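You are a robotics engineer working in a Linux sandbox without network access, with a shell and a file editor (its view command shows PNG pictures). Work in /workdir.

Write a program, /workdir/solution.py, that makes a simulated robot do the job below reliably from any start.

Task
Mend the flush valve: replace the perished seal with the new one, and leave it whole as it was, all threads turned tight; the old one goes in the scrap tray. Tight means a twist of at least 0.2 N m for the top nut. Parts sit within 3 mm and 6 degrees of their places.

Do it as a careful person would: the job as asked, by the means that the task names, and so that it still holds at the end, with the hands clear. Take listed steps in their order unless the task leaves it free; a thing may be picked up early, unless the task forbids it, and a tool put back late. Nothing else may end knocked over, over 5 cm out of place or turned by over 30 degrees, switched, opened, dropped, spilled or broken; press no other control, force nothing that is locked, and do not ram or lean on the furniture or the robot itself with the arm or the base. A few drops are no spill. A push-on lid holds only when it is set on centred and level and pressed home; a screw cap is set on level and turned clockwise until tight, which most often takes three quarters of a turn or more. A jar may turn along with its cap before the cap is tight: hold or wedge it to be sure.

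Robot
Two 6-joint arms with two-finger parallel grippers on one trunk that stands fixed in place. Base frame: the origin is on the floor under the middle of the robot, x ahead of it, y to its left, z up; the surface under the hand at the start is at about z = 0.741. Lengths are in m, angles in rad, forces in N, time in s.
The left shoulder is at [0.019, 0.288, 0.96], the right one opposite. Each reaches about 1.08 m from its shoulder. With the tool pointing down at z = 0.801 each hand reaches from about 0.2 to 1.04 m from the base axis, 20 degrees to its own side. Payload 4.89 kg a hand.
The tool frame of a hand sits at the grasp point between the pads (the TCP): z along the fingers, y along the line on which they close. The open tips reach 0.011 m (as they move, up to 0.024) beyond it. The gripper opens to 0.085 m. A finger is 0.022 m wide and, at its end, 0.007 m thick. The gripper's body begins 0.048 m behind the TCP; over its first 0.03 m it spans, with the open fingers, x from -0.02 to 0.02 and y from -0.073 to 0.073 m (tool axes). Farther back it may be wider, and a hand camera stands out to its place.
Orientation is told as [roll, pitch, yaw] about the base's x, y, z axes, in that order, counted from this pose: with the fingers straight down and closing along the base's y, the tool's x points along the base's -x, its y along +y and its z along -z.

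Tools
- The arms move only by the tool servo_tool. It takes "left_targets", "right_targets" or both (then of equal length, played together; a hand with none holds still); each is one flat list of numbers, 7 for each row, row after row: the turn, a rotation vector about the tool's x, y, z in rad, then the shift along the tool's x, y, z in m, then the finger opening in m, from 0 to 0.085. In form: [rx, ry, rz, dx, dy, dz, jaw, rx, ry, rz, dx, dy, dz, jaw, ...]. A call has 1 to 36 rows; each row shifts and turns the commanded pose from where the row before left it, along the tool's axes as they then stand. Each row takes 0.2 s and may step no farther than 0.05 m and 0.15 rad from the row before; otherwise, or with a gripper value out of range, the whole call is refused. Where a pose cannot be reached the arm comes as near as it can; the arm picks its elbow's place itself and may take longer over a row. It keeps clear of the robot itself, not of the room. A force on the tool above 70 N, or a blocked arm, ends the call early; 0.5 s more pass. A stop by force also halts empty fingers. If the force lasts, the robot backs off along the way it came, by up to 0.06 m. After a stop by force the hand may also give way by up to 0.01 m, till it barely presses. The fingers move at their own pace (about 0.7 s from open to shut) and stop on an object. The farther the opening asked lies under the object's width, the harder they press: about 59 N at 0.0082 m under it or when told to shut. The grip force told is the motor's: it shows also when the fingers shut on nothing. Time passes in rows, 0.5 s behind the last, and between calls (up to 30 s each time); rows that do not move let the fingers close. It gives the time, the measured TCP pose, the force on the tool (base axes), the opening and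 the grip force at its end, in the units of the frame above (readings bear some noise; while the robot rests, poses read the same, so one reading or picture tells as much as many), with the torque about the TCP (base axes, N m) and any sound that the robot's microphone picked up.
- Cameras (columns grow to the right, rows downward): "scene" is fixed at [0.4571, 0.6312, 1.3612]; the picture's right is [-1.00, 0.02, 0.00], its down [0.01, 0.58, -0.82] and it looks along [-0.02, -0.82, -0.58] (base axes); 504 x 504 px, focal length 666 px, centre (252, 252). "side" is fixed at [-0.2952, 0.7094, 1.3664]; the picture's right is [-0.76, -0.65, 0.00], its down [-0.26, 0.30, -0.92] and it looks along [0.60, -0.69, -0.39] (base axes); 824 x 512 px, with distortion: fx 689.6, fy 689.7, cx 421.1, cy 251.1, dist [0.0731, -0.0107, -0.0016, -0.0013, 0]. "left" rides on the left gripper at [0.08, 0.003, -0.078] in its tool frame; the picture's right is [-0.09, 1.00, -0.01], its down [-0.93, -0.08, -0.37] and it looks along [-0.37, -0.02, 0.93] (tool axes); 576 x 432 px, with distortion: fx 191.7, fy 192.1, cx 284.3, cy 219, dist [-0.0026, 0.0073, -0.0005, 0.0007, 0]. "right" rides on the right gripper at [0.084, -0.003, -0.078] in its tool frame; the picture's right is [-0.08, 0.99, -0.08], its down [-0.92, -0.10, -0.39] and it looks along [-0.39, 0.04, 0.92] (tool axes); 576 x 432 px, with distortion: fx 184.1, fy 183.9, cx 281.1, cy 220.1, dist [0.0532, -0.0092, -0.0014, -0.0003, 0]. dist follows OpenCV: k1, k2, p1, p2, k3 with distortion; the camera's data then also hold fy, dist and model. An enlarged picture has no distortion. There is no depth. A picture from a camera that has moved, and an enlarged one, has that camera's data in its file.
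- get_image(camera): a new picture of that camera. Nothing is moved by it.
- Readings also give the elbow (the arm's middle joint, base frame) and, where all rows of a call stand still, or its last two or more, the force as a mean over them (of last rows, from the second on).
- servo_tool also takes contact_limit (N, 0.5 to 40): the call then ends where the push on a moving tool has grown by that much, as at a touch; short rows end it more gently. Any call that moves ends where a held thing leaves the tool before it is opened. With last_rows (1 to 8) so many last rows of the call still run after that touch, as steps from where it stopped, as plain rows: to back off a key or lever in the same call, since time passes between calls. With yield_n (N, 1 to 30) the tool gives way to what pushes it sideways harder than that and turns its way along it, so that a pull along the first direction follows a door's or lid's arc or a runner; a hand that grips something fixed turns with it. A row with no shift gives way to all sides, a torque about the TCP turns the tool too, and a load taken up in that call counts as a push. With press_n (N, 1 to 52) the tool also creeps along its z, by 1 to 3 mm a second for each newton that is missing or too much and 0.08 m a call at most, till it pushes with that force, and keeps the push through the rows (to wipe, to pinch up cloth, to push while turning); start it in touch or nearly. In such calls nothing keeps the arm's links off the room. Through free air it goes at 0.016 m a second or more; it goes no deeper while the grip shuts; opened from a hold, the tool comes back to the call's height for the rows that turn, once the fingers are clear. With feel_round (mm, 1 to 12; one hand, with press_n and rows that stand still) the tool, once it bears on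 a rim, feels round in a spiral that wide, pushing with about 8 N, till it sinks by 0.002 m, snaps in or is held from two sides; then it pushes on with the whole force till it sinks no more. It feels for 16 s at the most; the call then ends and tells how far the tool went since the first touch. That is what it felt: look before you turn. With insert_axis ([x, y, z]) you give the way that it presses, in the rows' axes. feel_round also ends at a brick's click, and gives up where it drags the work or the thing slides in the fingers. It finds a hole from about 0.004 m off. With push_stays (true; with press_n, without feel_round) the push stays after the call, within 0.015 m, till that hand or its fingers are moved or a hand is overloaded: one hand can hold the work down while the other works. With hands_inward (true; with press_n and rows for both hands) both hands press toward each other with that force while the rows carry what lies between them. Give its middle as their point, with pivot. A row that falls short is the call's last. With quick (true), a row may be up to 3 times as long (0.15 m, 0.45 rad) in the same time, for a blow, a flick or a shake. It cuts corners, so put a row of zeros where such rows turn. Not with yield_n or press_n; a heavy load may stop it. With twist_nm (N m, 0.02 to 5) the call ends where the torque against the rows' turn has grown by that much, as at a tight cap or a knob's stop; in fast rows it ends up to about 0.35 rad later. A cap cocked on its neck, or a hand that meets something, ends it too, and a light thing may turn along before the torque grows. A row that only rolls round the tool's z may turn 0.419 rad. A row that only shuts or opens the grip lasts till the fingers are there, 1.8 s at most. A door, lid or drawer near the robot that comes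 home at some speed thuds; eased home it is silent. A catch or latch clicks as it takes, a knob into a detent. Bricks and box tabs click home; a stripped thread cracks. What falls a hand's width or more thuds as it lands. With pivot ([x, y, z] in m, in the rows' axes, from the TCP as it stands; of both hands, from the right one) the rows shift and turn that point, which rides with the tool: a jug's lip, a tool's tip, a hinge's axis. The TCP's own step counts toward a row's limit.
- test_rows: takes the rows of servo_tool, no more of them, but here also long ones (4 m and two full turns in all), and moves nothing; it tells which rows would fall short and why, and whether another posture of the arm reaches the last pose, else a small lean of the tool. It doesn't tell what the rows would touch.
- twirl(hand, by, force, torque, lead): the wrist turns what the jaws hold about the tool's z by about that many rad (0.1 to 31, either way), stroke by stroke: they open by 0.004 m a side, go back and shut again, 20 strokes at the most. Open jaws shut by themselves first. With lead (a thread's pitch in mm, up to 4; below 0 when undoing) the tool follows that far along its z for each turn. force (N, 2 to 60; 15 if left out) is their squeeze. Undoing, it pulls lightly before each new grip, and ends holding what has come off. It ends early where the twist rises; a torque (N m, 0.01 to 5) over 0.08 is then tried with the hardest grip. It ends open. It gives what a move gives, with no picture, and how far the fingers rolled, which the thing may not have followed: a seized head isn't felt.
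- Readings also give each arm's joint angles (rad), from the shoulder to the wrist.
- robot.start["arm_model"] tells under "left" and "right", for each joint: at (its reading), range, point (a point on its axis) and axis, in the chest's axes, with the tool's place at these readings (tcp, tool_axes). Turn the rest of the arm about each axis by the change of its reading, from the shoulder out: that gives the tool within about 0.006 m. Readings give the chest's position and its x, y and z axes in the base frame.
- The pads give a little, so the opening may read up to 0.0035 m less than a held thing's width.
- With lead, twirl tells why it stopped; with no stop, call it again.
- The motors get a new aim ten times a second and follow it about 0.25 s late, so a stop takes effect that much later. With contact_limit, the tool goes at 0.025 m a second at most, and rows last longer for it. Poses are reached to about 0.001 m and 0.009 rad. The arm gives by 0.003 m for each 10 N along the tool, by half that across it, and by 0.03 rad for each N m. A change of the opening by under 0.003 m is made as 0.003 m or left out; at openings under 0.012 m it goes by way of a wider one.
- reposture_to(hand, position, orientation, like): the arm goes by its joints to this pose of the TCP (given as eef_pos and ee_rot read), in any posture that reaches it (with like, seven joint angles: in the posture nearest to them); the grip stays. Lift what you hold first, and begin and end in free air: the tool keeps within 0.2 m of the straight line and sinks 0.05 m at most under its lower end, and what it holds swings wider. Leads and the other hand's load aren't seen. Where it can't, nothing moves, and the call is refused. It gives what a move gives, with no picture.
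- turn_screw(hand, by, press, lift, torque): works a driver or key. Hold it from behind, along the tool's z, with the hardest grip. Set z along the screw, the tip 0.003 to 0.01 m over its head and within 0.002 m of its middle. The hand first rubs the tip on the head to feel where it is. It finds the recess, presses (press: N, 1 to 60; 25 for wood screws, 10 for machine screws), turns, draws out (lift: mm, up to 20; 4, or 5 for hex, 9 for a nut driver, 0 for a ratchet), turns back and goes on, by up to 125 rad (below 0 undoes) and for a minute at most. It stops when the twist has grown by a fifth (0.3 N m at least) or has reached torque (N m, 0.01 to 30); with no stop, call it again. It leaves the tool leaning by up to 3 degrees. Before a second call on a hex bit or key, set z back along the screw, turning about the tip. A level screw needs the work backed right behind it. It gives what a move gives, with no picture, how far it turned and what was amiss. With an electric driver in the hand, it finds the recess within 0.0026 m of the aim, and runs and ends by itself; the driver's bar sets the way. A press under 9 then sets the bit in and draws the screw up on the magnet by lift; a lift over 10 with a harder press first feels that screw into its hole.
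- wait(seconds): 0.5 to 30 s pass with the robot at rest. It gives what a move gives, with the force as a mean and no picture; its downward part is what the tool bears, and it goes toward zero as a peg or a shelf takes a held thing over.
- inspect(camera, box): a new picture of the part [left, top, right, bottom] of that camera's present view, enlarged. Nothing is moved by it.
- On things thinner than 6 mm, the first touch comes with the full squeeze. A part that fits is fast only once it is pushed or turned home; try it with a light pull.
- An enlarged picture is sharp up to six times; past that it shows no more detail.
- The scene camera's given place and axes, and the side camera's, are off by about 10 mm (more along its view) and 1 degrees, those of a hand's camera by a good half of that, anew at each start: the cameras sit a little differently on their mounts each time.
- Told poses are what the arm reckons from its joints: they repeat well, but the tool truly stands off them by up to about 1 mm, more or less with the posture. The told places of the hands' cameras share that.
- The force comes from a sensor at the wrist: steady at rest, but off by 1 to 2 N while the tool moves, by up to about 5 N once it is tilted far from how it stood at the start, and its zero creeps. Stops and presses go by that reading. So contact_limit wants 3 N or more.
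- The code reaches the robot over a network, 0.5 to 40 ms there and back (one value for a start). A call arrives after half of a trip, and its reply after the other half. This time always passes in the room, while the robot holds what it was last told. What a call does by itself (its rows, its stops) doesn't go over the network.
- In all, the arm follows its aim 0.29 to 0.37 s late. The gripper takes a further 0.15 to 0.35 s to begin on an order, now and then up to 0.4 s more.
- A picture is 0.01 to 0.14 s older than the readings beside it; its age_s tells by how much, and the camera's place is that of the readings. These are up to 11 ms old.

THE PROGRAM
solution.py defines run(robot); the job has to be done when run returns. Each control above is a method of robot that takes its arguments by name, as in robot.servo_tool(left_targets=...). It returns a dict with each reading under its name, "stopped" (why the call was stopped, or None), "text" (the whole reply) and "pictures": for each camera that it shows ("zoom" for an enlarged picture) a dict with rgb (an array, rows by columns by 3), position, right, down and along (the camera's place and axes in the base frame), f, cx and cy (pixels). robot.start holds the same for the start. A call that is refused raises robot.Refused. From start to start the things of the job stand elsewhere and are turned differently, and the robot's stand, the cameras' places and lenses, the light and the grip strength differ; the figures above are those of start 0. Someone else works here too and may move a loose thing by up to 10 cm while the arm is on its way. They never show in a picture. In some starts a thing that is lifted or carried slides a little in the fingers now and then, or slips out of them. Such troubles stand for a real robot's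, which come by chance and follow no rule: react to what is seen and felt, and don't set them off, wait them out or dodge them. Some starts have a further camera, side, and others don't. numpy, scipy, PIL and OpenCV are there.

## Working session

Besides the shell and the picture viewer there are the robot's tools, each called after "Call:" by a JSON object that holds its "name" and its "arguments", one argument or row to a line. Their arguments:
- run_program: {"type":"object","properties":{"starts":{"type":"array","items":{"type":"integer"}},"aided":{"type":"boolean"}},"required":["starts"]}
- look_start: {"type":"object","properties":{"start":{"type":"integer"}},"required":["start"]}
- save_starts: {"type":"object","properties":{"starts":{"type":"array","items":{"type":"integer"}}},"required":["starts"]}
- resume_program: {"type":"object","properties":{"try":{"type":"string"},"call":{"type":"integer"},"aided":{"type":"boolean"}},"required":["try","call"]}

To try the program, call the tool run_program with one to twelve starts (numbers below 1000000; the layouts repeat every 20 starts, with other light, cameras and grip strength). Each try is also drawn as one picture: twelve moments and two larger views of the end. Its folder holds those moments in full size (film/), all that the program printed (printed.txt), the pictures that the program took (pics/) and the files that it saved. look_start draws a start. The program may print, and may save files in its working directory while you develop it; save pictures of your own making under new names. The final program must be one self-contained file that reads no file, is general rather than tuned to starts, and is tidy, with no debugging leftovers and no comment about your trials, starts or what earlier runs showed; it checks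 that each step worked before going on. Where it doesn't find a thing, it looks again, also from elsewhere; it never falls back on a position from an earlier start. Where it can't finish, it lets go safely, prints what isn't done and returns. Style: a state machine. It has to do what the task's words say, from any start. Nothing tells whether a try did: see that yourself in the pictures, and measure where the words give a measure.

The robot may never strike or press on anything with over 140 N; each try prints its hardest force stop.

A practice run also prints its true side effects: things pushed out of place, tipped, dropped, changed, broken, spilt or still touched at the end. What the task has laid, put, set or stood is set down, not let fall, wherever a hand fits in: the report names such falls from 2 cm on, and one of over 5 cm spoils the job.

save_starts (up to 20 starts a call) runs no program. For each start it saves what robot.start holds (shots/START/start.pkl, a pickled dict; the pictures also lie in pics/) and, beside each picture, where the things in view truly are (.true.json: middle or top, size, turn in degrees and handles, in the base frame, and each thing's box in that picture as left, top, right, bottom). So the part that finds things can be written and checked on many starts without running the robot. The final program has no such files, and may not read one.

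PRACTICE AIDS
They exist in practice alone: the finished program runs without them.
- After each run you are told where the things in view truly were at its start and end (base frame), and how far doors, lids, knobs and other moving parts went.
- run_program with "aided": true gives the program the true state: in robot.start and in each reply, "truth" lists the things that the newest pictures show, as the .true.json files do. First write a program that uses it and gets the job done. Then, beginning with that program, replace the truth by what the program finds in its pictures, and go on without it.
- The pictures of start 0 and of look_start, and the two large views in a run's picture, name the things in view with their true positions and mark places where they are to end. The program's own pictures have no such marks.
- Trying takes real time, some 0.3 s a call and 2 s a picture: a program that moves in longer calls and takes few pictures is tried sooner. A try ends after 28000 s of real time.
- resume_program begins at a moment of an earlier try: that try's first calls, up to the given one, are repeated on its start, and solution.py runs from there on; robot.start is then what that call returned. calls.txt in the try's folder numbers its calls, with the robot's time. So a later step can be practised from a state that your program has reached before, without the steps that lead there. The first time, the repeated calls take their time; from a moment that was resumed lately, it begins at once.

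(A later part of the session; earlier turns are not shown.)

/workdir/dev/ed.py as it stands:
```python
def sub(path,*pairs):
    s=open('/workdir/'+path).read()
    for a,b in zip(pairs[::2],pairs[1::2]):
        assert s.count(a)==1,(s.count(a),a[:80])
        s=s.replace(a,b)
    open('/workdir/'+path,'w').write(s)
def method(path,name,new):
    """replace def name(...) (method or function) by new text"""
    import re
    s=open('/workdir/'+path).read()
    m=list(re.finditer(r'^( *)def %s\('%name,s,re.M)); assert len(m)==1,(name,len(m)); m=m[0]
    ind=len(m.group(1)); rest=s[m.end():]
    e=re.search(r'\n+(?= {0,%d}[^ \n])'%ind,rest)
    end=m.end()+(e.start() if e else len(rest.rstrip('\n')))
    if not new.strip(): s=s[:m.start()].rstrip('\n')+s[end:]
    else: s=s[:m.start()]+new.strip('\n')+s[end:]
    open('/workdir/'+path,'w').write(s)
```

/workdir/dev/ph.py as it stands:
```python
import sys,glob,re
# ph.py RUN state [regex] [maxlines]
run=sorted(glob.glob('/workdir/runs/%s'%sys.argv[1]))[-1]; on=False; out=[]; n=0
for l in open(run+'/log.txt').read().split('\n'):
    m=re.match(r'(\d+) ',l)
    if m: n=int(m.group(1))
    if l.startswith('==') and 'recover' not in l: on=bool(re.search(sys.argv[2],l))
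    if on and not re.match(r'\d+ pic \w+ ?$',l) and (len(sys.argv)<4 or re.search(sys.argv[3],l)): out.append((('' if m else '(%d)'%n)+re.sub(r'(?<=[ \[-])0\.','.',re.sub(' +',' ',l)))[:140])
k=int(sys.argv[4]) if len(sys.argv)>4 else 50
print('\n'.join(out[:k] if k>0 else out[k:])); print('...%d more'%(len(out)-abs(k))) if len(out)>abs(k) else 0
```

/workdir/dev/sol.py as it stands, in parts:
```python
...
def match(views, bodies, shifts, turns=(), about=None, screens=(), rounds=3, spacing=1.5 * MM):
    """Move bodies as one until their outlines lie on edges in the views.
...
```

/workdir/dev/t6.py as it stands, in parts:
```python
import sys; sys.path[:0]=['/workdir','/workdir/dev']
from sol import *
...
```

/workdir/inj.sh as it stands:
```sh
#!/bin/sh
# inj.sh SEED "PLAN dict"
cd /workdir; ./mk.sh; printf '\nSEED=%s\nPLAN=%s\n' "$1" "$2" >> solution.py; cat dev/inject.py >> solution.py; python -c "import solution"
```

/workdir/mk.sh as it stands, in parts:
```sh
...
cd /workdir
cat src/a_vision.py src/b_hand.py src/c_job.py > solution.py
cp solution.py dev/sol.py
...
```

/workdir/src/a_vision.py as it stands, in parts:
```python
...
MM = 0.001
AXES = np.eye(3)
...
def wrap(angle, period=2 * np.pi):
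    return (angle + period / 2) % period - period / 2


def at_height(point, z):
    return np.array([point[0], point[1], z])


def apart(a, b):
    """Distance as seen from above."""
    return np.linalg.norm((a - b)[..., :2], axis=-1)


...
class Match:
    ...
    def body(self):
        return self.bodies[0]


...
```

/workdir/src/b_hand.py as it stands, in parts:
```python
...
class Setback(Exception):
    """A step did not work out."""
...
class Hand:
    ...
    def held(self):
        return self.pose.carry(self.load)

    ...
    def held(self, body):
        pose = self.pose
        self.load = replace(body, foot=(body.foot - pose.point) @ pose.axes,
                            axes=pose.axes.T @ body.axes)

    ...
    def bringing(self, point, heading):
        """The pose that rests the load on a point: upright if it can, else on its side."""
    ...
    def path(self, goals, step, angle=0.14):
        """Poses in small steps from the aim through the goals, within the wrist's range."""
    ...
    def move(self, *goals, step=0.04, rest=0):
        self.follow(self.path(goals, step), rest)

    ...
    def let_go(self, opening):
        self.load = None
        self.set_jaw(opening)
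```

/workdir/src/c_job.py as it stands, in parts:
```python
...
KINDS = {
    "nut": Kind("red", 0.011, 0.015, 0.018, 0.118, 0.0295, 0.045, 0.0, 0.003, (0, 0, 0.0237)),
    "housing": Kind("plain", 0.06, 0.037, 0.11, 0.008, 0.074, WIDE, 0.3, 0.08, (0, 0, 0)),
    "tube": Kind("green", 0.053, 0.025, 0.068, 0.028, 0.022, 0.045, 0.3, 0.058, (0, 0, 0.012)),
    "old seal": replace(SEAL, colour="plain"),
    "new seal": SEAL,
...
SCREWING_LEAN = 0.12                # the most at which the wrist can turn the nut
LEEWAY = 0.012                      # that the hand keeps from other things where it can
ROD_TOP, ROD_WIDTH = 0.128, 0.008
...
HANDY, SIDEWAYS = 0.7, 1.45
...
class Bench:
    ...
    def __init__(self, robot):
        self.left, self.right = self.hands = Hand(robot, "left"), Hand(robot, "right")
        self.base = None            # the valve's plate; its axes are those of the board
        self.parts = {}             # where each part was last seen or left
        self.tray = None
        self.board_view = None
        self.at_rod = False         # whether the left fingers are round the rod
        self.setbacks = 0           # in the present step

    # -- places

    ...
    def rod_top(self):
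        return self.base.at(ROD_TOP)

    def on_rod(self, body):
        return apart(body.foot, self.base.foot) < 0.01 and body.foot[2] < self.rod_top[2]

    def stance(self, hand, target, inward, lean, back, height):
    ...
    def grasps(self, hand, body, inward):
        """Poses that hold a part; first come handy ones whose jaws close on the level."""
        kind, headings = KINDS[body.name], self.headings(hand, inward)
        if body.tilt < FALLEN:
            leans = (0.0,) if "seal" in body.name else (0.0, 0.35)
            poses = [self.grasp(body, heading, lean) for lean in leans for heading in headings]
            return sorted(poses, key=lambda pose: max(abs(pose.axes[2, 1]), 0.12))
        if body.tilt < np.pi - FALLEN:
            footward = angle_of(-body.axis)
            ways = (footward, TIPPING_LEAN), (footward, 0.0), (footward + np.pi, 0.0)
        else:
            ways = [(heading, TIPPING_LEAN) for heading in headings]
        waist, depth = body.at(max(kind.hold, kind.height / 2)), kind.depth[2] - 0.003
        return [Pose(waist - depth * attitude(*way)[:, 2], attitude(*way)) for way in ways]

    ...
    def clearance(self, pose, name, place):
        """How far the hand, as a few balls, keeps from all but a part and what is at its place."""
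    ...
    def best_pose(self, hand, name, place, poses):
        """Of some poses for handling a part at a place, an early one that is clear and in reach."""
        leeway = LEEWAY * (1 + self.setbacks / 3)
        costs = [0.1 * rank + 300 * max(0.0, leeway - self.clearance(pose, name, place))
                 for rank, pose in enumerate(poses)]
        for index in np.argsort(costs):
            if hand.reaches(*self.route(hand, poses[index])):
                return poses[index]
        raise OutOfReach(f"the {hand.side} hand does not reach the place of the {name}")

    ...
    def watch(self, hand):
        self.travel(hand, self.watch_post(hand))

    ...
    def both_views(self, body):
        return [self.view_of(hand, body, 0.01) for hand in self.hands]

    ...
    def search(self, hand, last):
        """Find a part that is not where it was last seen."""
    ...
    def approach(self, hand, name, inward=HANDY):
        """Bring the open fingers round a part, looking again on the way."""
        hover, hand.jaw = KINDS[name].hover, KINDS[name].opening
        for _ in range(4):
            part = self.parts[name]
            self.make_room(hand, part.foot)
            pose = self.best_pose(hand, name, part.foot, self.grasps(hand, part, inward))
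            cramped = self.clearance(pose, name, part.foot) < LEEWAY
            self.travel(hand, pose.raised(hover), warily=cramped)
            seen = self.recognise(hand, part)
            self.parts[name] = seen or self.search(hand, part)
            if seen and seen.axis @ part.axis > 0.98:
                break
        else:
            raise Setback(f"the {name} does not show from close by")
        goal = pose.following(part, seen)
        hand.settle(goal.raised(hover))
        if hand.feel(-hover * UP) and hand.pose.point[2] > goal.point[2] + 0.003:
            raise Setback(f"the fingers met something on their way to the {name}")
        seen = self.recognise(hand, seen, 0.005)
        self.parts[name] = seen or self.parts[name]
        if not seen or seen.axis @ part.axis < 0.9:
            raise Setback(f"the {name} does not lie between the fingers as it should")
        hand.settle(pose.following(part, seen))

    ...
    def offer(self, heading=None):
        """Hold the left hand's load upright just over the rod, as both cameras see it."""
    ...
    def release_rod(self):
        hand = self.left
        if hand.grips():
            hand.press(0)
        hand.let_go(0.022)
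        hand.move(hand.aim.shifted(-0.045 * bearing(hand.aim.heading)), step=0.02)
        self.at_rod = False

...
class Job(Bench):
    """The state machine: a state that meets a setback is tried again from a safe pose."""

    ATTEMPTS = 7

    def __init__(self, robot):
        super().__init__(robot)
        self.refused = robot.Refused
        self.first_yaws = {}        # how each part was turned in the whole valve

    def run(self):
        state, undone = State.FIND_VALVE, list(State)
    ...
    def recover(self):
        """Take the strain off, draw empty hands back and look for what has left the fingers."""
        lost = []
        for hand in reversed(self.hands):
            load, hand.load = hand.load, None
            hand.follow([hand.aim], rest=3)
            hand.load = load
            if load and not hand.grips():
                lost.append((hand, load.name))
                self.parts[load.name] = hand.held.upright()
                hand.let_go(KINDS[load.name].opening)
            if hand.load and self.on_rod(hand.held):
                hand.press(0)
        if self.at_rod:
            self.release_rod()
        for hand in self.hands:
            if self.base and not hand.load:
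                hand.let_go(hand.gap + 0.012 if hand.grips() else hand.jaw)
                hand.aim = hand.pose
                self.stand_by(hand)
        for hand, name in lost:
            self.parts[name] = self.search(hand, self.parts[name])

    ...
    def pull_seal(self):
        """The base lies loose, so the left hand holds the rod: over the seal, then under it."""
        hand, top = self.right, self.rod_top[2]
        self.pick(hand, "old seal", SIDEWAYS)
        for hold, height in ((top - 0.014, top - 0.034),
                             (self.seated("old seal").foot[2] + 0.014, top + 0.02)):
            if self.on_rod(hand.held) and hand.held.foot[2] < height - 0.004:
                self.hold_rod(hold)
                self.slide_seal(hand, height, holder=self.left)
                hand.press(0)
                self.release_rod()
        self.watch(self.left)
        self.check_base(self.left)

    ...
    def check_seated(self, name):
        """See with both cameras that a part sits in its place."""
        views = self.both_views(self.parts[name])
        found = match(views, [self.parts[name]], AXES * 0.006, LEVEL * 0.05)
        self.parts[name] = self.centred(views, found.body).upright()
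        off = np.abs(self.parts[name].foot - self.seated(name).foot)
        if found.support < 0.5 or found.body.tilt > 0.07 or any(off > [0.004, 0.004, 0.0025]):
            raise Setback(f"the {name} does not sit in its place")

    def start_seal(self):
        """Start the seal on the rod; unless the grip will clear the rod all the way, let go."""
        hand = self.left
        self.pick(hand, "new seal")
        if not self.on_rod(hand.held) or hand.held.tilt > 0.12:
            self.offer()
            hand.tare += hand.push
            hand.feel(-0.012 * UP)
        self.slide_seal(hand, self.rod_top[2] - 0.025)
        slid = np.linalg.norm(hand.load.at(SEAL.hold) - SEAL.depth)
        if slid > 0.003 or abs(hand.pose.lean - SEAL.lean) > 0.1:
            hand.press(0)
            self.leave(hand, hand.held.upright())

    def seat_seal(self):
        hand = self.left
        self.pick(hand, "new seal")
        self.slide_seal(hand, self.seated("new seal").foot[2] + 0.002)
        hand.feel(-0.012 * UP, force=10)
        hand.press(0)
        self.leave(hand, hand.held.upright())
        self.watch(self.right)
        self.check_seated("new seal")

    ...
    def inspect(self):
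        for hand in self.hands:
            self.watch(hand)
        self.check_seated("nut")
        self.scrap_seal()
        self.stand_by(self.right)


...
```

Call:
{"name": "run_program", "arguments": {
  "starts": [52,53,54,55],
  "aided": true
}}

```text
start 52: the program ran to its end; ended at 790 s after 610 calls; force stops 0; side effects: none; picture: runs/022_start52/film.png
truly, at the start (base frame, m): new seal middle [0.914, 0.219, 0.759], turned 81.0 degrees; lift tube middle [0.849, 0.028, 0.802], turned -98.0 degrees; valve float middle [0.849, 0.028, 0.788], turned -98.0 degrees; valve housing middle [0.849, 0.028, 0.803], turned -98.0 degrees; top nut middle [0.849, 0.028, 0.864], turned -11.0 degrees; perished seal middle [0.849, 0.028, 0.768], turned -98.0 degrees; scrap top [0.841, -0.172, 0.748], turned 110.0 degrees; valve board middle [0.812, 0.033, 0.744], turned -98.0 degrees; flush valve base middle [0.849, 0.028, 0.804], turned -98.0 degrees
truly, at the end (base frame, m): new seal middle [0.85, 0.028, 0.768], turned 88.0 degrees; lift tube middle [0.85, 0.029, 0.802], turned -141.0 degrees; valve float middle [0.851, 0.03, 0.788], turned -141.0 degrees; valve housing middle [0.85, 0.029, 0.803], turned -97.0 degrees; top nut middle [0.921, 0.18, 0.753], turned -152.0 degrees; perished seal middle [0.84, -0.172, 0.751], turned -118.0 degrees; scrap top [0.842, -0.171, 0.748], turned 110.0 degrees; scrap tray middle [0.842, -0.171, 0.756], turned 110.0 degrees; yellow t-shirt middle [1.092, 0.431, 0.76], its own corners (two of the hem, then the upper outer ends) [[1.033, 0.458, 0.734], [1.048, 0.367, 0.734], [1.074, 0.336, 0.733], [1.061, 0.519, 0.733]], the middle of its top edge [1.188, 0.396, 0.734], 20% lying open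; flush valve base middle [0.849, 0.028, 0.804], turned -98.0 degrees; valve board middle [0.812, 0.033, 0.744], turned -98.0 degrees; fire extinguisher middle [0.949, -0.544, 0.902], turned 172.0 degrees
Setback while trying to take off the housing: INJECTED
Setback while trying to take off the tube and the float: INJECTED
Setback while trying to start the new seal on the rod: the left hand was stopped: stopped in row 7 (left hand): the held thing left the tool; the commanded pose is now the measured one
Setback while trying to put back the tube and the float: INJECTED
Setback while trying to put back the housing: INJECTED
Setback while trying to start the nut on its thread: INJECTED
Setback while trying to start the nut on its thread: the left hand was stopped: stopped in row 5 (left hand): the held thing left the tool; the commanded pose is now the measured one
Setback while trying to start the nut on its thread: the fingers met something on their way to the nut
Setback while trying to start the nut on its thread: the fingers met something on their way to the nut
Setback while trying to start the nut on its thread: the fingers met something on their way to the nut
Setback while trying to start the nut on its thread: the fingers met something on their way to the nut
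Setback while trying to start the nut on its thread: the fingers met something on their way to the nut
Not done: start the nut on its thread; turn the housing as it was; tighten the nut; inspect the work

start 53: the program ran to its end; ended at 896 s after 669 calls; force stops 0; side effects: none; picture: runs/022_start53/film.png
truly, at the start (base frame, m): new seal middle [0.696, 0.2, 0.76], turned 85.0 degrees; lift tube middle [0.708, -0.006, 0.806], turned -75.0 degrees; valve float middle [0.708, -0.006, 0.791], turned -75.0 degrees; valve housing middle [0.708, -0.006, 0.807], turned -75.0 degrees; top nut middle [0.708, -0.006, 0.87], turned 59.0 degrees; perished seal middle [0.708, -0.006, 0.77], turned -75.0 degrees; scrap top [0.767, -0.198, 0.75], turned -144.0 degrees; flush valve base middle [0.708, -0.006, 0.808], turned -75.0 degrees; valve board middle [0.671, -0.015, 0.745], turned -75.0 degrees; scrap tray middle [0.767, -0.198, 0.759], turned -144.0 degrees; valve leaflet middle [0.942, 0.144, 0.866], turned -73.0 degrees; yellow t-shirt middle [0.774, 0.46, 0.761], its own corners (two of the hem, then the upper outer ends) [[0.708, 0.462, 0.735], [0.758, 0.385, 0.735], [0.794, 0.366, 0.734], [0.71, 0.529, 0.734]], the middle of its top edge [0.875, 0.465, 0.735], 20% lying open
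truly, at the end (base frame, m): new seal middle [0.708, -0.006, 0.77], turned 109.0 degrees; lift tube middle [0.708, -0.005, 0.806], turned -47.0 degrees; valve float middle [0.708, -0.005, 0.791], turned -47.0 degrees; valve housing middle [0.708, -0.006, 0.806], turned -165.0 degrees; top nut middle [0.708, -0.006, 0.868], turned 173.0 degrees; perished seal middle [0.767, -0.198, 0.753], turned -95.0 degrees; scrap top [0.767, -0.199, 0.75], turned -144.0 degrees; scrap tray middle [0.767, -0.199, 0.759], turned -144.0 degrees; flush valve base middle [0.708, -0.006, 0.808], turned -76.0 degrees; yellow t-shirt middle [0.774, 0.46, 0.761], its own corners (two of the hem, then the upper outer ends) [[0.708, 0.462, 0.735], [0.758, 0.385, 0.735], [0.794, 0.366, 0.734], [0.71, 0.529, 0.734]], the middle of its top edge [0.875, 0.465, 0.735], 20% lying open; valve board middle [0.671, -0.016, 0.745], turned -75.0 degrees; fire extinguisher middle [1.024, -0.499, 0.898], turned -165.0 degrees
Setback while trying to take off the housing: INJECTED
Setback while trying to take off the tube and the float: INJECTED
Setback while trying to start the new seal on the rod: the left hand was stopped: stopped in row 12 (left hand): the held thing left the tool; the commanded pose is now the measured one
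Setback while trying to put back the tube and the float: INJECTED
Setback while trying to put back the housing: INJECTED
Setback while trying to start the nut on its thread: INJECTED
The valve is mended and the old seal is in the scrap tray.

start 54: the program ran to its end; ended at 409 s after 305 calls; force stops 2, the hardest at 77 N; side effects: none; picture: runs/022_start54/film.png
truly, at the start (base frame, m): new seal middle [0.633, 0.173, 0.771], turned 72.0 degrees; lift tube middle [0.558, -0.006, 0.814], turned -101.0 degrees; valve float middle [0.558, -0.006, 0.8], turned -101.0 degrees; valve housing middle [0.558, -0.006, 0.815], turned -101.0 degrees; top nut middle [0.558, -0.006, 0.875], turned 156.0 degrees; perished seal middle [0.558, -0.006, 0.78], turned -101.0 degrees; scrap top [0.547, -0.196, 0.761], turned -141.0 degrees; scrap tray middle [0.547, -0.196, 0.769], turned -141.0 degrees; valve leaflet middle [0.861, -0.118, 0.878], turned -105.0 degrees; yellow t-shirt middle [0.823, 0.384, 0.773], its own corners (two of the hem, then the upper outer ends) [[0.765, 0.414, 0.747], [0.776, 0.322, 0.747], [0.8, 0.29, 0.746], [0.796, 0.473, 0.746]], the middle of its top edge [0.917, 0.344, 0.747], 20% lying open; fire extinguisher middle [0.629, -0.584, 0.913], turned 169.0 degrees; flush valve base middle [0.558, -0.006, 0.816], turned -101.0 degrees
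truly, at the end (base frame, m): new seal middle [0.633, 0.173, 0.771], turned 72.0 degrees; lift tube middle [0.508, 0.189, 0.788], turned -98.0 degrees; valve float middle [0.509, 0.19, 0.774], turned -99.0 degrees; valve housing middle [0.432, 0.019, 0.808], turned -102.0 degrees; top nut middle [0.426, -0.102, 0.765], turned -90.0 degrees; perished seal middle [0.449, 0.138, 0.814], turned -143.0 degrees; scrap top [0.546, -0.196, 0.761], turned -141.0 degrees; scrap tray middle [0.546, -0.196, 0.769], turned -141.0 degrees; flush valve base middle [0.449, 0.138, 0.816], turned -152.0 degrees; yellow t-shirt middle [0.823, 0.384, 0.773], its own corners (two of the hem, then the upper outer ends) [[0.765, 0.414, 0.747], [0.776, 0.322, 0.747], [0.8, 0.29, 0.746], [0.796, 0.473, 0.746]], the middle of its top edge [0.917, 0.344, 0.747], 20% lying open; valve board middle [0.522, 0.001, 0.756], turned -101.0 degrees; fire extinguisher middle [0.629, -0.584, 0.913], turned 169.0 degrees
Setback while trying to take off the housing: INJECTED
Setback while trying to take off the tube and the float: INJECTED
Setback while trying to pull off the old seal: the left hand was stopped: stopped in row 3 (left hand): the force on the tool passed its limit at 77 N (the readings are from after the stop) (hand on the other arm); the commanded pose is now the measured one
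Setback while trying to pull off the old seal: the left hand was stopped: stopped in row 3 (left hand): the force on the tool passed its limit at 72 N (the readings are from after the stop) (hand on the other arm); the commanded pose is now the measured one
Setback while trying to pull off the old seal: the valve's base does not sit flat in its place
Setback while trying to pull off the old seal: the valve's base does not sit flat in its place
Setback while trying to pull off the old seal: the valve's base does not sit flat in its place
Setback while trying to pull off the old seal: the valve's base does not sit flat in its place
Setback while trying to pull off the old seal: the valve's base does not sit flat in its place
Not done: pull off the old seal; put the old seal in the scrap tray; start the new seal on the rod; push the new seal home; put back the tube and the float; put back the housing; start the nut on its thread; turn the housing as it was; tighten the nut; inspect the work

start 55: the program ran to its end; ended at 581 s after 443 calls; force stops 1, the hardest at 77 N; side effects: none; picture: runs/022_start55/film.png
truly, at the start (base frame, m): new seal middle [0.543, 0.194, 0.772], turned 101.0 degrees; lift tube middle [0.488, -0.012, 0.818], turned -92.0 degrees; valve float middle [0.488, -0.012, 0.803], turned -92.0 degrees; valve housing middle [0.488, -0.012, 0.819], turned -92.0 degrees; top nut middle [0.488, -0.012, 0.884], turned 105.0 degrees; perished seal middle [0.488, -0.012, 0.782], turned -92.0 degrees; scrap top [0.525, -0.233, 0.761], turned -14.0 degrees; scrap tray middle [0.525, -0.233, 0.769], turned -14.0 degrees; fire extinguisher middle [0.645, -0.574, 0.91], turned 178.0 degrees; valve leaflet middle [0.766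, 0.006, 0.877], turned -100.0 degrees; flush valve base middle [0.488, -0.012, 0.82], turned -92.0 degrees
truly, at the end (base frame, m): new seal middle [0.483, -0.008, 0.79], turned 123.0 degrees; lift tube middle [0.373, 0.14, 0.791], turned -93.0 degrees; valve float middle [0.374, 0.14, 0.776], turned -95.0 degrees; valve housing middle [0.352, -0.005, 0.811], turned -92.0 degrees; top nut middle [0.365, -0.135, 0.766], turned -4.0 degrees; perished seal middle [0.525, -0.235, 0.764], turned -133.0 degrees; scrap top [0.526, -0.233, 0.761], turned -14.0 degrees; scrap tray middle [0.526, -0.233, 0.769], turned -14.0 degrees; flush valve base middle [0.483, -0.008, 0.828], turned -71.0 degrees; yellow t-shirt middle [0.687, 0.415, 0.772], its own corners (two of the hem, then the upper outer ends) [[0.624, 0.435, 0.746], [0.649, 0.347, 0.746], [0.679, 0.318, 0.745], [0.646, 0.498, 0.745]], the middle of its top edge [0.785, 0.39, 0.746], 20% lying open; valve board middle [0.449, -0.01, 0.757], turned -92.0 degrees; fire extinguisher middle [0.645, -0.574, 0.91], turned 178.0 degrees
Setback while trying to take off the housing: INJECTED
Setback while trying to take off the tube and the float: INJECTED
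Setback while trying to start the new seal on the rod: INJECTED
Setback while trying to push the new seal home: the new seal does not slide along the rod
Setback while trying to push the new seal home: the new seal does not slide along the rod
Setback while trying to push the new seal home: the new seal does not slide along the rod
Setback while trying to push the new seal home: the left hand was stopped: stopped in row 3 (left hand): the force on the tool passed its limit at 77 N (the readings are from after the stop); the commanded pose is now the measured one
Setback while trying to push the new seal home: the new seal does not sit in its place
Setback while trying to push the new seal home: the new seal does not slide along the rod
Setback while trying to push the new seal home: the new seal does not slide along the rod
Not done: push the new seal home; put back the tube and the float; put back the housing; start the nut on its thread; turn the housing as it was; tighten the nut; inspect the work
```

```bash
cd /workdir; python dev/ph.py 022_start54 'pull_seal' 'SETB|==|^\d+ [lr] |match' 36 | cut -c1-135
```

```text
(205)== pull_seal t274 real 361
207 l make_room/stand_by t276 [518.3 307.6 1027.1] F[-.5 -.1 .2] M0.05 g32.7 
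209 r _travel/travel t279 [552.9 -8.5 930.4] F[-.5 -1.4 1.2] M0.12 g72.3 
210 r _travel/travel t284 [553.3 -8.5 832.7] F[-.6 -.9 .7] M0.09 g72.3 
211 r _travel/travel t285 [553.2 -8.5 832.6] F[-.7 -1.2 1.1] M0.09 g72.3 
(212) match fit old seal sup .96 d[1.0 .3 .3] tilt .0 ERR[.9 .4 .6] ttilt 0
(212) match fit old seal sup .96 d[-.0 -.0 .0] tilt .0 ERR[1.2 .6 .3] ttilt 0
213 r approach/settle t286 [554.2 -8.2 831.8] F[-.3 -1.3 1.5] M0.12 g72.3 
214 r approach/feel t289 [554.2 -8.1 792.0] F[-.1 -.8 1.1] M0.10 g72.3 
(215) match fit old seal sup .95 d[-.2 -.1 .4] tilt .0 ERR[1.0 .4 .7] ttilt 0
(215) match fit old seal sup .95 d[-.3 -.2 .0] tilt .0 ERR[2.0 .9 .3] ttilt 0
216 r approach/settle t290 [555.3 -7.9 792.0] F[.0 -1.4 1.2] M0.12 g72.3 
217 r approach/settle t291 [555.2 -7.8 792.0] F[-.1 -.5 1.3] M0.06 g72.3 
218 r shut/set_jaw t293 [555.1 -7.8 792.2] F[-.6 -.6 1.4] M0.05 g51.3 
219 l _travel/travel t296 [562.1 54.5 875.1] F[-.8 .8 -.5] M0.08 g21.9 
220 l hold_rod/settle t297 [563.6 55.1 875.2] F[-.7 .9 -.6] M0.07 g21.9 
221 l hold_rod/settle t298 [563.6 55.1 875.3] F[-.8 .8 -.3] M0.09 g21.9 
222 l hold_rod/feel t300 [559.9 9.3 875.7] F[-1.0 .8 -.6] M0.10 g21.9 
223 l hold_rod/settle t302 [560.6 9.7 875.8] F[-1.0 .9 -1.0] M0.11 g21.9 
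224 l hold_rod/settle t303 [559.8 10.0 874.8] F[-1.3 .7 -.7] M0.12 g21.9 
225 l shut/set_jaw t304 [560.1 9.9 874.9] F[.2 .6 -.1] M0.12 g7.2 
226 l press/lift t306 [560.5 10.0 874.7] F[-.6 1.1 19.5] M0.07 g7.2 
227 l press/lift t307 [560.5 10.0 874.6] F[-1.5 1.1 24.5] M0.09 g7.2 
228 r slide_seal/lift t309 [555.8 -7.4 796.5] F[-1.5 -1.8 -11.0] M0.10 g51.3 {ed seal [560 -6 784] y-101 t0}
229 r slide_seal/lift t310 [556.2 -7.4 803.9] F[-1.8 -2.0 -12.7] M0.06 g51.3 {ed seal [560 -5 792] y-101 t0}
230 r slide_seal/lift t313 [554.4 -7.2 851.6] F[-2.2 -.3 -19.5] M0.13 g51.3 {ed seal [559 -5 839] y-101 t1}
231 l press/lift t314 [561.1 10.2 874.7] F[-2.0 1.2 27.5] M0.27 g7.2 
232 r slide_seal/lift t315 [554.8 -7.1 853.0] F[-3.1 -1.9 -24.3] M0.37 g51.3 {ed seal [559 -5 841] y-101 t1} {ve base [560 -6 816] y-10
233 l press/lift t317 [561.5 10.3 874.9] F[-1.4 1.6 31.9] M-.05 g7.2 
234 r slide_seal/lift t318 [554.6 -7.2 854.0] F[-3.9 .4 -29.5] M0.50 g51.3 
235 l press/lift t319 [561.5 10.2 874.7] F[-.2 -.4 38.6] M-.85 g7.2 
236 r slide_seal/lift t321 [554.6 -7.0 854.4] F[-3.1 -1.4 -35.8] M0.40 g51.3 
237 r press/lift t322 [553.9 -6.8 854.0] F[-9.0 -1.6 -14.2] M0.24 g51.3 
238 r press/lift t324 [553.9 -6.7 853.8] F[-10.0 -3.2 -4.1] M0.29 g51.3 
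239 r press/lift t325 [553.9 -6.7 853.8] F[-10.7 -4.0 .2] M0.30 g51.3 
240 l press/lift t327 [561.8 10.3 875.1] F[5.5 1.6 3.7] M-.15 g7.2 
...57 more
```

```bash
cd /workdir; grep -E "^(24[1-9]|25[0-9]|26[0-4]) [lr]" runs/022_start54/log.txt | sed -E 's/ +/ /g; s/stopped in row.*limit//; s/\{ed seal[^}]*\}//' | cut -c1-125 | grep -v recover | head -14; for r in runs/021_start4[0158] runs/017_start34; do grep -E "slide_seal/lift|hold_rod/settle" $r/log.txt | awk '/hold_rod/{if(p~/slide/){print p;exit}}{p=$0}' | cut -c1-90; done; ls runs/022_start54/film
```

```text
241 l press/lift t328 [561.9 9.9 875.4] F[7.6 1.8 -0.5] M-0.03 g7.2 
242 l let_go/set_jaw t331 [567.0 10.5 875.1] F[11.1 0.3 -3.0] M-0.07 g20.7 {ve base [558 -5 817] y-101 t1}
243 l pull_seal/release_rod t332 [567.7 29.8 885.0] F[4.6 0.6 9.2] M0.12 g21.6  at 77 N (the readings are from after the stop
246 l let_go/set_jaw t336 [568.1 29.3 884.8] F[5.5 0.2 9.1] M0.06 g21.6 
250 l let_go/set_jaw t341 [568.7 51.2 889.7] F[2.0 1.2 9.5] M0.10 g21.9 
252 l let_go/set_jaw t344 [568.9 95.6 886.0] F[-1.0 0.6 -0.3] M0.10 g21.9  {ve base [557 26 830] y-116 t12}
255 l _travel/travel t349 [485.4 125.2 947.2] F[-0.3 0.3 0.1] M-0.02 g21.9 
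259 l let_go/set_jaw t353 [485.4 125.3 947.1] F[-0.3 1.1 -0.0] M-0.03 g21.9 
262 l _travel/travel t357 [486.2 125.2 947.3] F[-0.4 0.3 0.4] M0.02 g21.9 
161 r slide_seal/lift t214 [437.2 -68.3 853.0] F[-2.1 3.6 -15.3] M-0.05 g52.1   {ed seal [
183 r slide_seal/lift t263 [823.1 -10.8 867.0] F[0.9 -0.7 -40.2] M0.01 g53.2   {ed seal [8
197 r slide_seal/lift t270 [461.9 -96.3 849.3] F[6.7 2.5 -36.8] M-0.04 g50.4   {ed seal [4
192 r slide_seal/lift t263 [422.8 -86.0 856.4] F[2.3 0.2 -6.6] M-0.03 g50.8   {ed seal [42
168 r slide_seal/lift t230 [553.3 -11.6 857.1] F[-0.8 1.3 -4.7] M-0.22 g51.6  {ed seal [55
00_0s.png
01_25s.png
02_45s.png
03_68s.png
04_93s.png
05_119s.png
06_141s.png
07_177s.png
08_223s.png
09_279s.png
10_331s.png
11_409s.png
```

```bash
cd /workdir; python - <<'EOF'
import cv2
im=cv2.imread('runs/022_start54/film/10_331s.png'); print(im.shape)
cv2.imwrite('pics/a.png',cv2.resize(im,None,fx=900/im.shape[1],fy=900/im.shape[1],interpolation=cv2.INTER_CUBIC))
EOF
grep -E "^(24[2-9]|25[0-5]) " runs/022_start54/log.txt | grep -oE "^[0-9]+|\{(ed seal|ve base)[^}]*\}" | tr '\n' ' '
cat > dev/hh.py <<'EOF'
import glob,re,sys,numpy as np
out=[]
for run in sorted(glob.glob('/workdir/runs/%s*'%sys.argv[1])):
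    st=''; L=[]
    for l in open(run+'/log.txt'):
        if l.startswith('=='): st=l.split()[1]
        if st=='pull_seal' and 'release_rod' in l: break
        if st=='pull_seal' and re.match(r'\d+ l (press|let_go)',l): L.append((np.hypot(*np.array(re.search(r' F\[(.*?)\]',l).group(1).split(),float)[:2]),abs(float(re.search(r' M(\S+)',l).group(1)))))
    if L: out.append('%s:%.0f/%.1f'%(run[15:17]+'.'+run[23:],L[-1][0],max(x[1] for x in L)))
print(' '.join(out))
EOF
echo; python dev/hh.py 017; python dev/hh.py 02
```

```text
(400, 640, 3)
242 {ve base [558 -5 817] y-101 t1} 243 {ed seal [560 14 853] y-103 t3} {ve base [560 8 828] y-101 t13} 244 245 246 247 {ed seal [560 32 859] y-103 t4} {ve base [559 21 835] y-101 t24} 248 249 250 251 {ed seal [560 31 857] y-103 t3} {ve base [555 24 833] y-116 t18} 252 {ed seal [559 31 855] y-103 t3} {ve base [557 26 830] y-116 t12} 254 255 
17.21:5/0.3 17.23:3/0.1 17.24:2/0.1 17.27:2/0.1 17.31:4/0.2 17.32:8/0.2 17.33:2/0.3 17.34:2/0.3 17.35:1/0.2 17.36:1/0.2
20.32:3/0.3 20.37:3/0.2 20.38:1/0.0 21.40:11/0.3 21.41:3/0.1 21.42:1/0.3 21.43:1/0.1 21.44:3/0.1 21.45:6/0.4 21.46:3/0.1 21.47:1/0.3 21.48:6/0.4 21.49:1/0.1 21.50:1/0.2 21.51:4/0.2 22.52:4/0.3 22.53:2/0.3 22.54:11/0.8 22.55:3/0.3
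```

View /workdir/pics/a.png

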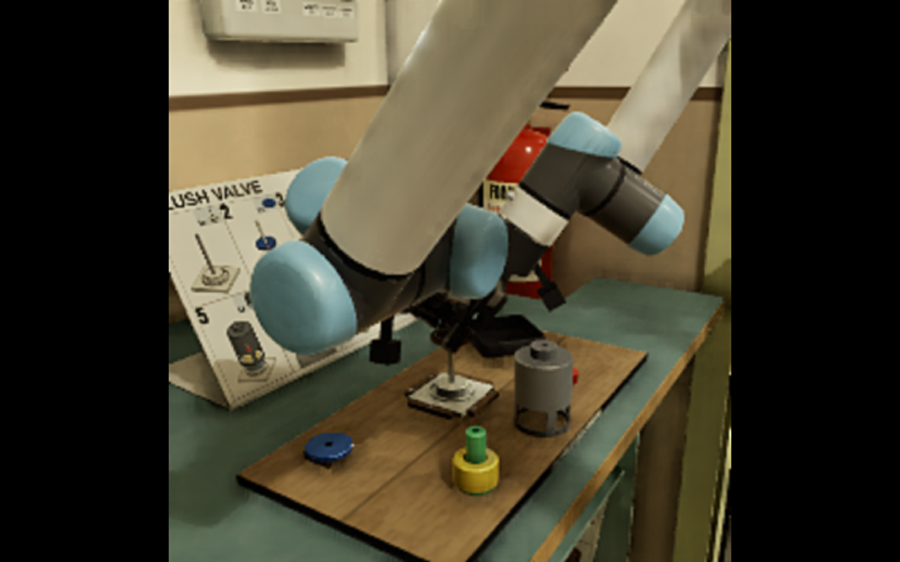

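```bash
cd /workdir; cat > /tmp/e6.py <<'EOF'
import sys; sys.path.insert(0,'/workdir/dev')
from ed import *
A,B,C='src/a_vision.py','src/b_hand.py','src/c_job.py'
sub(C,'''        costs = [0.1 * rank + 300 * max(0.0, leeway - self.clearance(pose, name, place))
                 for rank, pose in enumerate(poses)]
''','''        lack = np.array([max(0.0, leeway - self.clearance(pose, name, place)) for pose in poses])
        costs = np.arange(len(poses)) + (lack / (1.3 * MM)) ** 2
''','LEEWAY = 0.012  ','LEEWAY = 0.011  ',
'''        kind, headings = KINDS[body.name], self.headings(hand, inward)
''','''        kind, headings = KINDS[body.name], self.headings(hand, inward)
        if body.name == "old seal" and self.on_rod(body):
            headings = self.headings(hand, SIDEWAYS)[:3]    # both hands fit only face to face
''','((top - 0.014, top - 0.034),','((top - 0.012, top - 0.034),','hand.let_go(0.022)','hand.let_go(0.017)')
EOF
python /tmp/e6.py
python dev/ph.py 022_start55 'start_seal|seat_seal' 'SETB|==|^\d+ l .*(\{|shut|feel)|sup (0.[89]|1)' 60 | sed -n '/INJECTED/,$p' | sed -E 's/ M[-.0-9]+ / /' | cut -c1-128 | head -24; python dev/ph.py 022_start52 'start_nut' 'TOUCH|thud' 5 | cut -c1-130
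```

```text
(275)!! SETBACK Setback('INJECTED')
(275)== recover t359 real 509
(288) match fit new seal sup 1.00 d[.3 .4 -3.4] tilt 15.8 ERR[.7 .1 .0] ttilt 16
(288) match fit new seal sup 1.00 d[.4 .4 11.5] tilt 15.8 ERR[.7 .1 -.1] ttilt 16
(288)== start_seal t372 real 518
(291) match fit new seal sup 1.00 d[-.6 .3 .3] tilt 15.8 ERR[.0 .5 .3] ttilt 16
294 l approach/feel t379 [485.1 -11.2 895.3] F[-1.3 -.8 .2] g72.5 
(295) match fit new seal sup 1.00 d[-.0 -.1 -.1] tilt 15.8 ERR[.0 .3 .2] ttilt 16
298 l shut/set_jaw t383 [485.0 -11.0 895.5] F[-.9 -.3 .7] g53.6 
300 l _travel/travel t386 [483.3 -9.0 915.5] F[-1.6 -.3 -1.1] g53.6 {ew seal [488 -13 904] y121 t1} {ve base [489 -16 840] y-70 
(303) match review_load new seal sup 1.00 d[-.1 -1.2 -.3] tilt 1.0 ERR[-.0 -.6 -.2] ttilt 1
304 l offer/settle t389 [482.1 -7.3 906.4] F[-1.5 -.3 -1.6] g53.6 {ew seal [486 -11 894] y121 t0} {ve base [488 -13 831] y-69 t2
306 l start_seal/feel t391 [481.7 -7.1 902.7] F[-1.6 -.2 -1.4] g53.6 TOUCH {ew seal [486 -11 891] y121 t0} {ve base [486 -11 829
307 l slide_seal/lift t393 [481.7 -7.1 900.3] F[-1.1 .4 8.4] g53.6 {ew seal [486 -11 888] y121 t1}
308 l slide_seal/lift t394 [481.6 -7.1 892.5] F[-.6 -.6 8.6] g53.6 {ew seal [486 -11 881] y121 t1}
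309 l slide_seal/lift t396 [481.7 -7.1 877.4] F[-.3 .4 8.2] g53.6 {ew seal [486 -11 866] y121 t1}
310 l slide_seal/lift t397 [481.7 -6.9 874.8] F[-.5 -1.2 8.1] g53.6 {ew seal [486 -11 863] y121 t1}
(310)== seat_seal t397 real 554
311 l slide_seal/lift t399 [481.6 -6.9 867.1] F[-.0 -1.2 8.3] g53.6 {ew seal [486 -11 855] y121 t1}
312 l slide_seal/lift t402 [482.0 -6.8 801.5] F[-2.8 -1.9 9.8] g53.6 {ew seal [486 -11 790] y121 t1}
(318)!! SETBACK Setback('the new seal does not slide along the rod')
(318)== recover t410 real 591
(326)== seat_seal t422 real 626
(335)!! SETBACK Setback('the new seal does not slide along the rod')
505 l let_go/set_jaw t663 [851.4 30.1 911.1] F[.1 -.0 .0] M-.01 g39.6 heard: thud {top nut [926 176 754] y98 t172}
549 l approach/feel t711 [913.3 189.2 779.8] F[.0 .4 1.0] M-.09 g45.6 TOUCH 
561 l approach/feel t726 [914.1 188.4 780.2] F[-.4 -.2 .8] M-.02 g45.6 TOUCH 
573 l approach/feel t742 [914.4 188.7 780.2] F[.2 .5 -.6] M-.04 g45.6 TOUCH 
585 l approach/feel t758 [914.4 188.5 780.1] F[-.3 .0 .9] M-.05 g45.6 TOUCH 
...1 more
```

```bash
cd /workdir; cat > /tmp/e7.py <<'EOF'
import sys; sys.path.insert(0,'/workdir/dev')
from ed import *
A,B,C='src/a_vision.py','src/b_hand.py','src/c_job.py'
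sub(C,'''        return apart(body.foot, self.base.foot) < 0.01 and body.foot[2] < self.rod_top[2]
''','''        return apart(body.foot, self.base.foot) < 0.01 and body.foot[2] < self.rod_top[2] + 0.002
''','''        if not self.on_rod(hand.held) or hand.held.tilt > 0.12:
            self.offer()
''','''        if self.on_rod(hand.held):
            on_axis = at_height(self.rod_top, hand.held.foot[2])
            hand.move(hand.bringing(on_axis, hand.pose.heading), step=0.002, rest=2)
        else:
            self.offer()
''','''        self.watch(self.right)
        self.check_seated("new seal")''','''        self.check_seated("new seal")''',
'''        for hand in self.hands:
            self.watch(hand)
        self.check_seated("nut")''','''        self.check_seated("nut")''',
'''        views = self.both_views(self.parts[name])
        found = match(views, [self.parts[name]], AXES * 0.006''','''        for hand in self.hands:
            self.watch(hand)
        views = self.both_views(self.parts[name])
        found = match(views, [self.parts[name]], AXES * 0.006''',
'''        self.setbacks = 0           # in the present step
''','''        self.setbacks = 0           # in the present step
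        self.blocked = []           # headings at which the fingers did not get round a part
''','''        costs = np.arange(len(poses)) + (lack / (1.3 * MM)) ** 2
''','''        costs = np.arange(len(poses)) + (lack / (1.3 * MM)) ** 2
        for heading in self.blocked:
            costs += [100 * (abs(wrap(pose.heading - heading, np.pi)) < 0.5) for pose in poses]
''','''            raise Setback(f"the fingers met something on their way to the {name}")
''','''            self.blocked.append(goal.heading)
            raise Setback(f"the fingers met something on their way to the {name}")
        self.blocked.clear()
''','ATTEMPTS = 7','ATTEMPTS = 9','leeway = LEEWAY * (1 + self.setbacks / 3)','leeway = LEEWAY + 1.5 * MM * self.setbacks')
EOF
python /tmp/e7.py; ./inj.sh 7 "{'start_seal@':1,'seat_seal*':1,'fit_tube':'nat','fit_housing':'nat','start_nut@':1}"
```

```text
(no output)
```

Call:
{"name": "run_program", "arguments": {
  "starts": [52,54,55,56],
  "aided": true
}}

```text
start 52: the program ran to its end; ended at 763 s after 545 calls; force stops 0; side effects: none; picture: runs/023_start52/film.png
truly, at the start (base frame, m): new seal middle [0.914, 0.219, 0.759], turned 81.0 degrees; lift tube middle [0.849, 0.028, 0.802], turned -98.0 degrees; valve float middle [0.849, 0.028, 0.788], turned -98.0 degrees; valve housing middle [0.849, 0.028, 0.803], turned -98.0 degrees; top nut middle [0.849, 0.028, 0.864], turned -11.0 degrees; perished seal middle [0.849, 0.028, 0.768], turned -98.0 degrees; scrap top [0.841, -0.172, 0.748], turned 110.0 degrees; valve board middle [0.812, 0.033, 0.744], turned -98.0 degrees; flush valve base middle [0.849, 0.028, 0.804], turned -98.0 degrees
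truly, at the end (base frame, m): new seal middle [0.849, 0.028, 0.768], turned 74.0 degrees; lift tube middle [0.849, 0.028, 0.803], turned -94.0 degrees; valve float middle [0.849, 0.029, 0.789], turned -97.0 degrees; valve housing middle [0.848, 0.027, 0.803], turned -98.0 degrees; top nut middle [0.849, 0.028, 0.863], turned -1.0 degrees; perished seal middle [0.842, -0.173, 0.751], turned -132.0 degrees; scrap top [0.842, -0.172, 0.748], turned 110.0 degrees; scrap tray middle [0.842, -0.172, 0.756], turned 110.0 degrees; yellow t-shirt middle [1.092, 0.431, 0.76], its own corners (two of the hem, then the upper outer ends) [[1.033, 0.458, 0.734], [1.048, 0.367, 0.734], [1.074, 0.336, 0.733], [1.061, 0.519, 0.733]], the middle of its top edge [1.188, 0.396, 0.734], 20% lying open; flush valve base middle [0.849, 0.028, 0.804], turned -99.0 degrees; valve board middle [0.812, 0.033, 0.744], turned -98.0 degrees; fire extinguisher middle [0.949, -0.544, 0.902], turned 172.0 degrees
Setback while trying to start the new seal on the rod: INJECTED
Setback while trying to put back the tube and the float: INJECTED
Setback while trying to put back the housing: INJECTED
Setback while trying to start the nut on its thread: INJECTED
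Setback while trying to start the nut on its thread: the left hand was stopped: stopped in row 14 (left hand): the held thing left the tool; the commanded pose is now the measured one
The valve is mended and the old seal is in the scrap tray.

start 54: the program ran to its end; ended at 1089 s after 1163 calls; force stops 0; side effects: none; picture: runs/023_start54/film.png
truly, at the start (base frame, m): new seal middle [0.633, 0.173, 0.771], turned 72.0 degrees; lift tube middle [0.558, -0.006, 0.814], turned -101.0 degrees; valve float middle [0.558, -0.006, 0.8], turned -101.0 degrees; valve housing middle [0.558, -0.006, 0.815], turned -101.0 degrees; top nut middle [0.558, -0.006, 0.875], turned 156.0 degrees; perished seal middle [0.558, -0.006, 0.78], turned -101.0 degrees; scrap top [0.547, -0.196, 0.761], turned -141.0 degrees; scrap tray middle [0.547, -0.196, 0.769], turned -141.0 degrees; valve leaflet middle [0.861, -0.118, 0.878], turned -105.0 degrees; yellow t-shirt middle [0.823, 0.384, 0.773], its own corners (two of the hem, then the upper outer ends) [[0.765, 0.414, 0.747], [0.776, 0.322, 0.747], [0.8, 0.29, 0.746], [0.796, 0.473, 0.746]], the middle of its top edge [0.917, 0.344, 0.747], 20% lying open; fire extinguisher middle [0.629, -0.584, 0.913], turned 169.0 degrees; flush valve base middle [0.558, -0.006, 0.816], turned -101.0 degrees
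truly, at the end (base frame, m): new seal middle [0.558, -0.007, 0.781], turned 0.0 degrees; lift tube middle [0.512, 0.112, 0.778], turned -158.0 degrees; valve float middle [0.511, 0.116, 0.779], turned -157.0 degrees; valve housing middle [0.431, 0.018, 0.808], turned -100.0 degrees; top nut middle [0.427, -0.102, 0.765], turned -29.0 degrees; perished seal middle [0.545, -0.196, 0.764], turned -143.0 degrees; scrap top [0.547, -0.196, 0.761], turned -141.0 degrees; scrap tray middle [0.547, -0.196, 0.769], turned -141.0 degrees; yellow t-shirt middle [0.823, 0.384, 0.773], its own corners (two of the hem, then the upper outer ends) [[0.765, 0.414, 0.747], [0.776, 0.322, 0.747], [0.8, 0.29, 0.746], [0.796, 0.473, 0.746]], the middle of its top edge [0.917, 0.344, 0.747], 20% lying open; flush valve base middle [0.558, -0.007, 0.816], turned -101.0 degrees; valve board middle [0.522, 0.001, 0.756], turned -101.0 degrees; fire extinguisher middle [0.629, -0.584, 0.913], turned 169.0 degrees
Setback while trying to start the new seal on the rod: INJECTED
Setback while trying to push the new seal home: INJECTED
Setback while trying to put back the tube and the float: INJECTED
Setback while trying to put back the tube and the float: the tube does not show from close by
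Setback while trying to put back the tube and the float: the tube is nowhere to be seen
Setback while trying to put back the tube and the float: the tube is nowhere to be seen
Setback while trying to put back the tube and the float: the tube is nowhere to be seen
Setback while trying to put back the tube and the float: the tube is nowhere to be seen
Setback while trying to put back the tube and the float: the tube is nowhere to be seen
Setback while trying to put back the tube and the float: the tube does not show from close by
Setback while trying to put back the tube and the float: the tube is nowhere to be seen
Not done: put back the tube and the float; put back the housing; start the nut on its thread; turn the housing as it was; tighten the nut; inspect the work

start 55: the program ran to its end; ended at 281 s after 283 calls; force stops 0; side effects: fv housing on the floor; picture: runs/023_start55/film.png
truly, at the start (base frame, m): new seal middle [0.543, 0.194, 0.772], turned 101.0 degrees; lift tube middle [0.488, -0.012, 0.818], turned -92.0 degrees; valve float middle [0.488, -0.012, 0.803], turned -92.0 degrees; valve housing middle [0.488, -0.012, 0.819], turned -92.0 degrees; top nut middle [0.488, -0.012, 0.884], turned 105.0 degrees; perished seal middle [0.488, -0.012, 0.782], turned -92.0 degrees; scrap top [0.525, -0.233, 0.761], turned -14.0 degrees; scrap tray middle [0.525, -0.233, 0.769], turned -14.0 degrees; fire extinguisher middle [0.645, -0.574, 0.91], turned 178.0 degrees; valve leaflet middle [0.766, 0.006, 0.877], turned -100.0 degrees; flush valve base middle [0.488, -0.012, 0.82], turned -92.0 degrees
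truly, at the end (base frame, m): new seal middle [0.543, 0.194, 0.772], turned 101.0 degrees; lift tube middle [0.488, -0.013, 0.818], turned -92.0 degrees; valve float middle [0.488, -0.013, 0.803], turned -92.0 degrees; valve housing middle [0.808, 1.844, 0.041], turned -40.0 degrees; top nut middle [0.364, -0.134, 0.766], turned 2.0 degrees; perished seal middle [0.488, -0.012, 0.782], turned -92.0 degrees; scrap top [0.525, -0.233, 0.761], turned -14.0 degrees; scrap tray middle [0.525, -0.233, 0.769], turned -14.0 degrees; yellow t-shirt middle [0.687, 0.415, 0.772], its own corners (two of the hem, then the upper outer ends) [[0.624, 0.435, 0.746], [0.649, 0.347, 0.746], [0.679, 0.318, 0.745], [0.646, 0.498, 0.745]], the middle of its top edge [0.785, 0.39, 0.746], 20% lying open; flush valve base middle [0.488, -0.012, 0.82], turned -92.0 degrees; valve board middle [0.449, -0.01, 0.757], turned -92.0 degrees; fire extinguisher middle [0.645, -0.574, 0.91], turned 178.0 degrees
Setback while trying to take off the housing: the left hand was stopped: stopped in row 10 (left hand): the held thing left the tool; the commanded pose is now the measured one
Setback while trying to take off the housing: the right hand does not reach the place of the housing
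Setback while trying to take off the housing: the right hand does not reach the place of the housing
Setback while trying to take off the housing: the right hand does not reach the place of the housing
Setback while trying to take off the housing: the right hand does not reach the place of the housing
Setback while trying to take off the housing: the right hand does not reach the place of the housing
Setback while trying to take off the housing: the right hand does not reach the place of the housing
Setback while trying to take off the housing: the right hand does not reach the place of the housing
Setback while trying to take off the housing: the right hand does not reach the place of the housing
Not done: take off the housing; take off the tube and the float; pull off the old seal; put the old seal in the scrap tray; start the new seal on the rod; push the new seal home; put back the tube and the float; put back the housing; start the nut on its thread; turn the housing as it was; tighten the nut; inspect the work

start 56: the program ran to its end; ended at 762 s after 574 calls; force stops 0; side effects: none; picture: runs/023_start56/film.png
truly, at the start (base frame, m): new seal middle [0.545, 0.18, 0.765], turned -111.0 degrees; lift tube middle [0.491, -0.012, 0.808], turned -94.0 degrees; valve float middle [0.491, -0.012, 0.794], turned -94.0 degrees; valve housing middle [0.491, -0.012, 0.809], turned -94.0 degrees; top nut middle [0.491, -0.012, 0.869], turned -94.0 degrees; perished seal middle [0.491, -0.012, 0.774], turned -94.0 degrees; scrap top [0.504, -0.204, 0.754], turned 68.0 degrees; valve leaflet middle [0.738, -0.111, 0.871], turned -100.0 degrees; scrap tray middle [0.504, -0.204, 0.763], turned 68.0 degrees; flush valve base middle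 [0.491, -0.012, 0.81], turned -94.0 degrees; fire extinguisher middle [0.631, -0.575, 0.908], turned 176.0 degrees; valve board middle [0.454, -0.009, 0.75], turned -94.0 degrees; yellow t-shirt middle [0.706, 0.407, 0.766], its own corners (two of the hem, then the upper outer ends) [[0.644, 0.43, 0.74], [0.666, 0.341, 0.74], [0.694, 0.311, 0.74], [0.668, 0.493, 0.74]], the middle of its top edge [0.804, 0.379, 0.74], 20% lying open
truly, at the end (base frame, m): new seal middle [0.491, -0.012, 0.774], turned -118.0 degrees; lift tube middle [0.491, -0.012, 0.808], turned -17.0 degrees; valve float middle [0.491, -0.012, 0.794], turned -31.0 degrees; valve housing middle [0.491, -0.012, 0.809], turned 174.0 degrees; top nut middle [0.491, -0.012, 0.869], turned -112.0 degrees; perished seal middle [0.503, -0.203, 0.757], turned -126.0 degrees; scrap top [0.504, -0.204, 0.754], turned 68.0 degrees; scrap tray middle [0.504, -0.204, 0.763], turned 68.0 degrees; yellow t-shirt middle [0.706, 0.407, 0.766], its own corners (two of the hem, then the upper outer ends) [[0.644, 0.43, 0.74], [0.666, 0.341, 0.74], [0.694, 0.311, 0.74], [0.668, 0.493, 0.74]], the middle of its top edge [0.804, 0.379, 0.74], 20% lying open; flush valve base middle [0.491, -0.012, 0.81], turned -95.0 degrees; valve board middle [0.454, -0.009, 0.75], turned -94.0 degrees; fire extinguisher middle [0.631, -0.575, 0.908], turned 176.0 degrees
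Setback while trying to start the new seal on the rod: INJECTED
Setback while trying to push the new seal home: INJECTED
Setback while trying to put back the tube and the float: INJECTED
Setback while trying to put back the housing: INJECTED
Setback while trying to start the nut on its thread: INJECTED
The valve is mended and the old seal is in the scrap tray.
```

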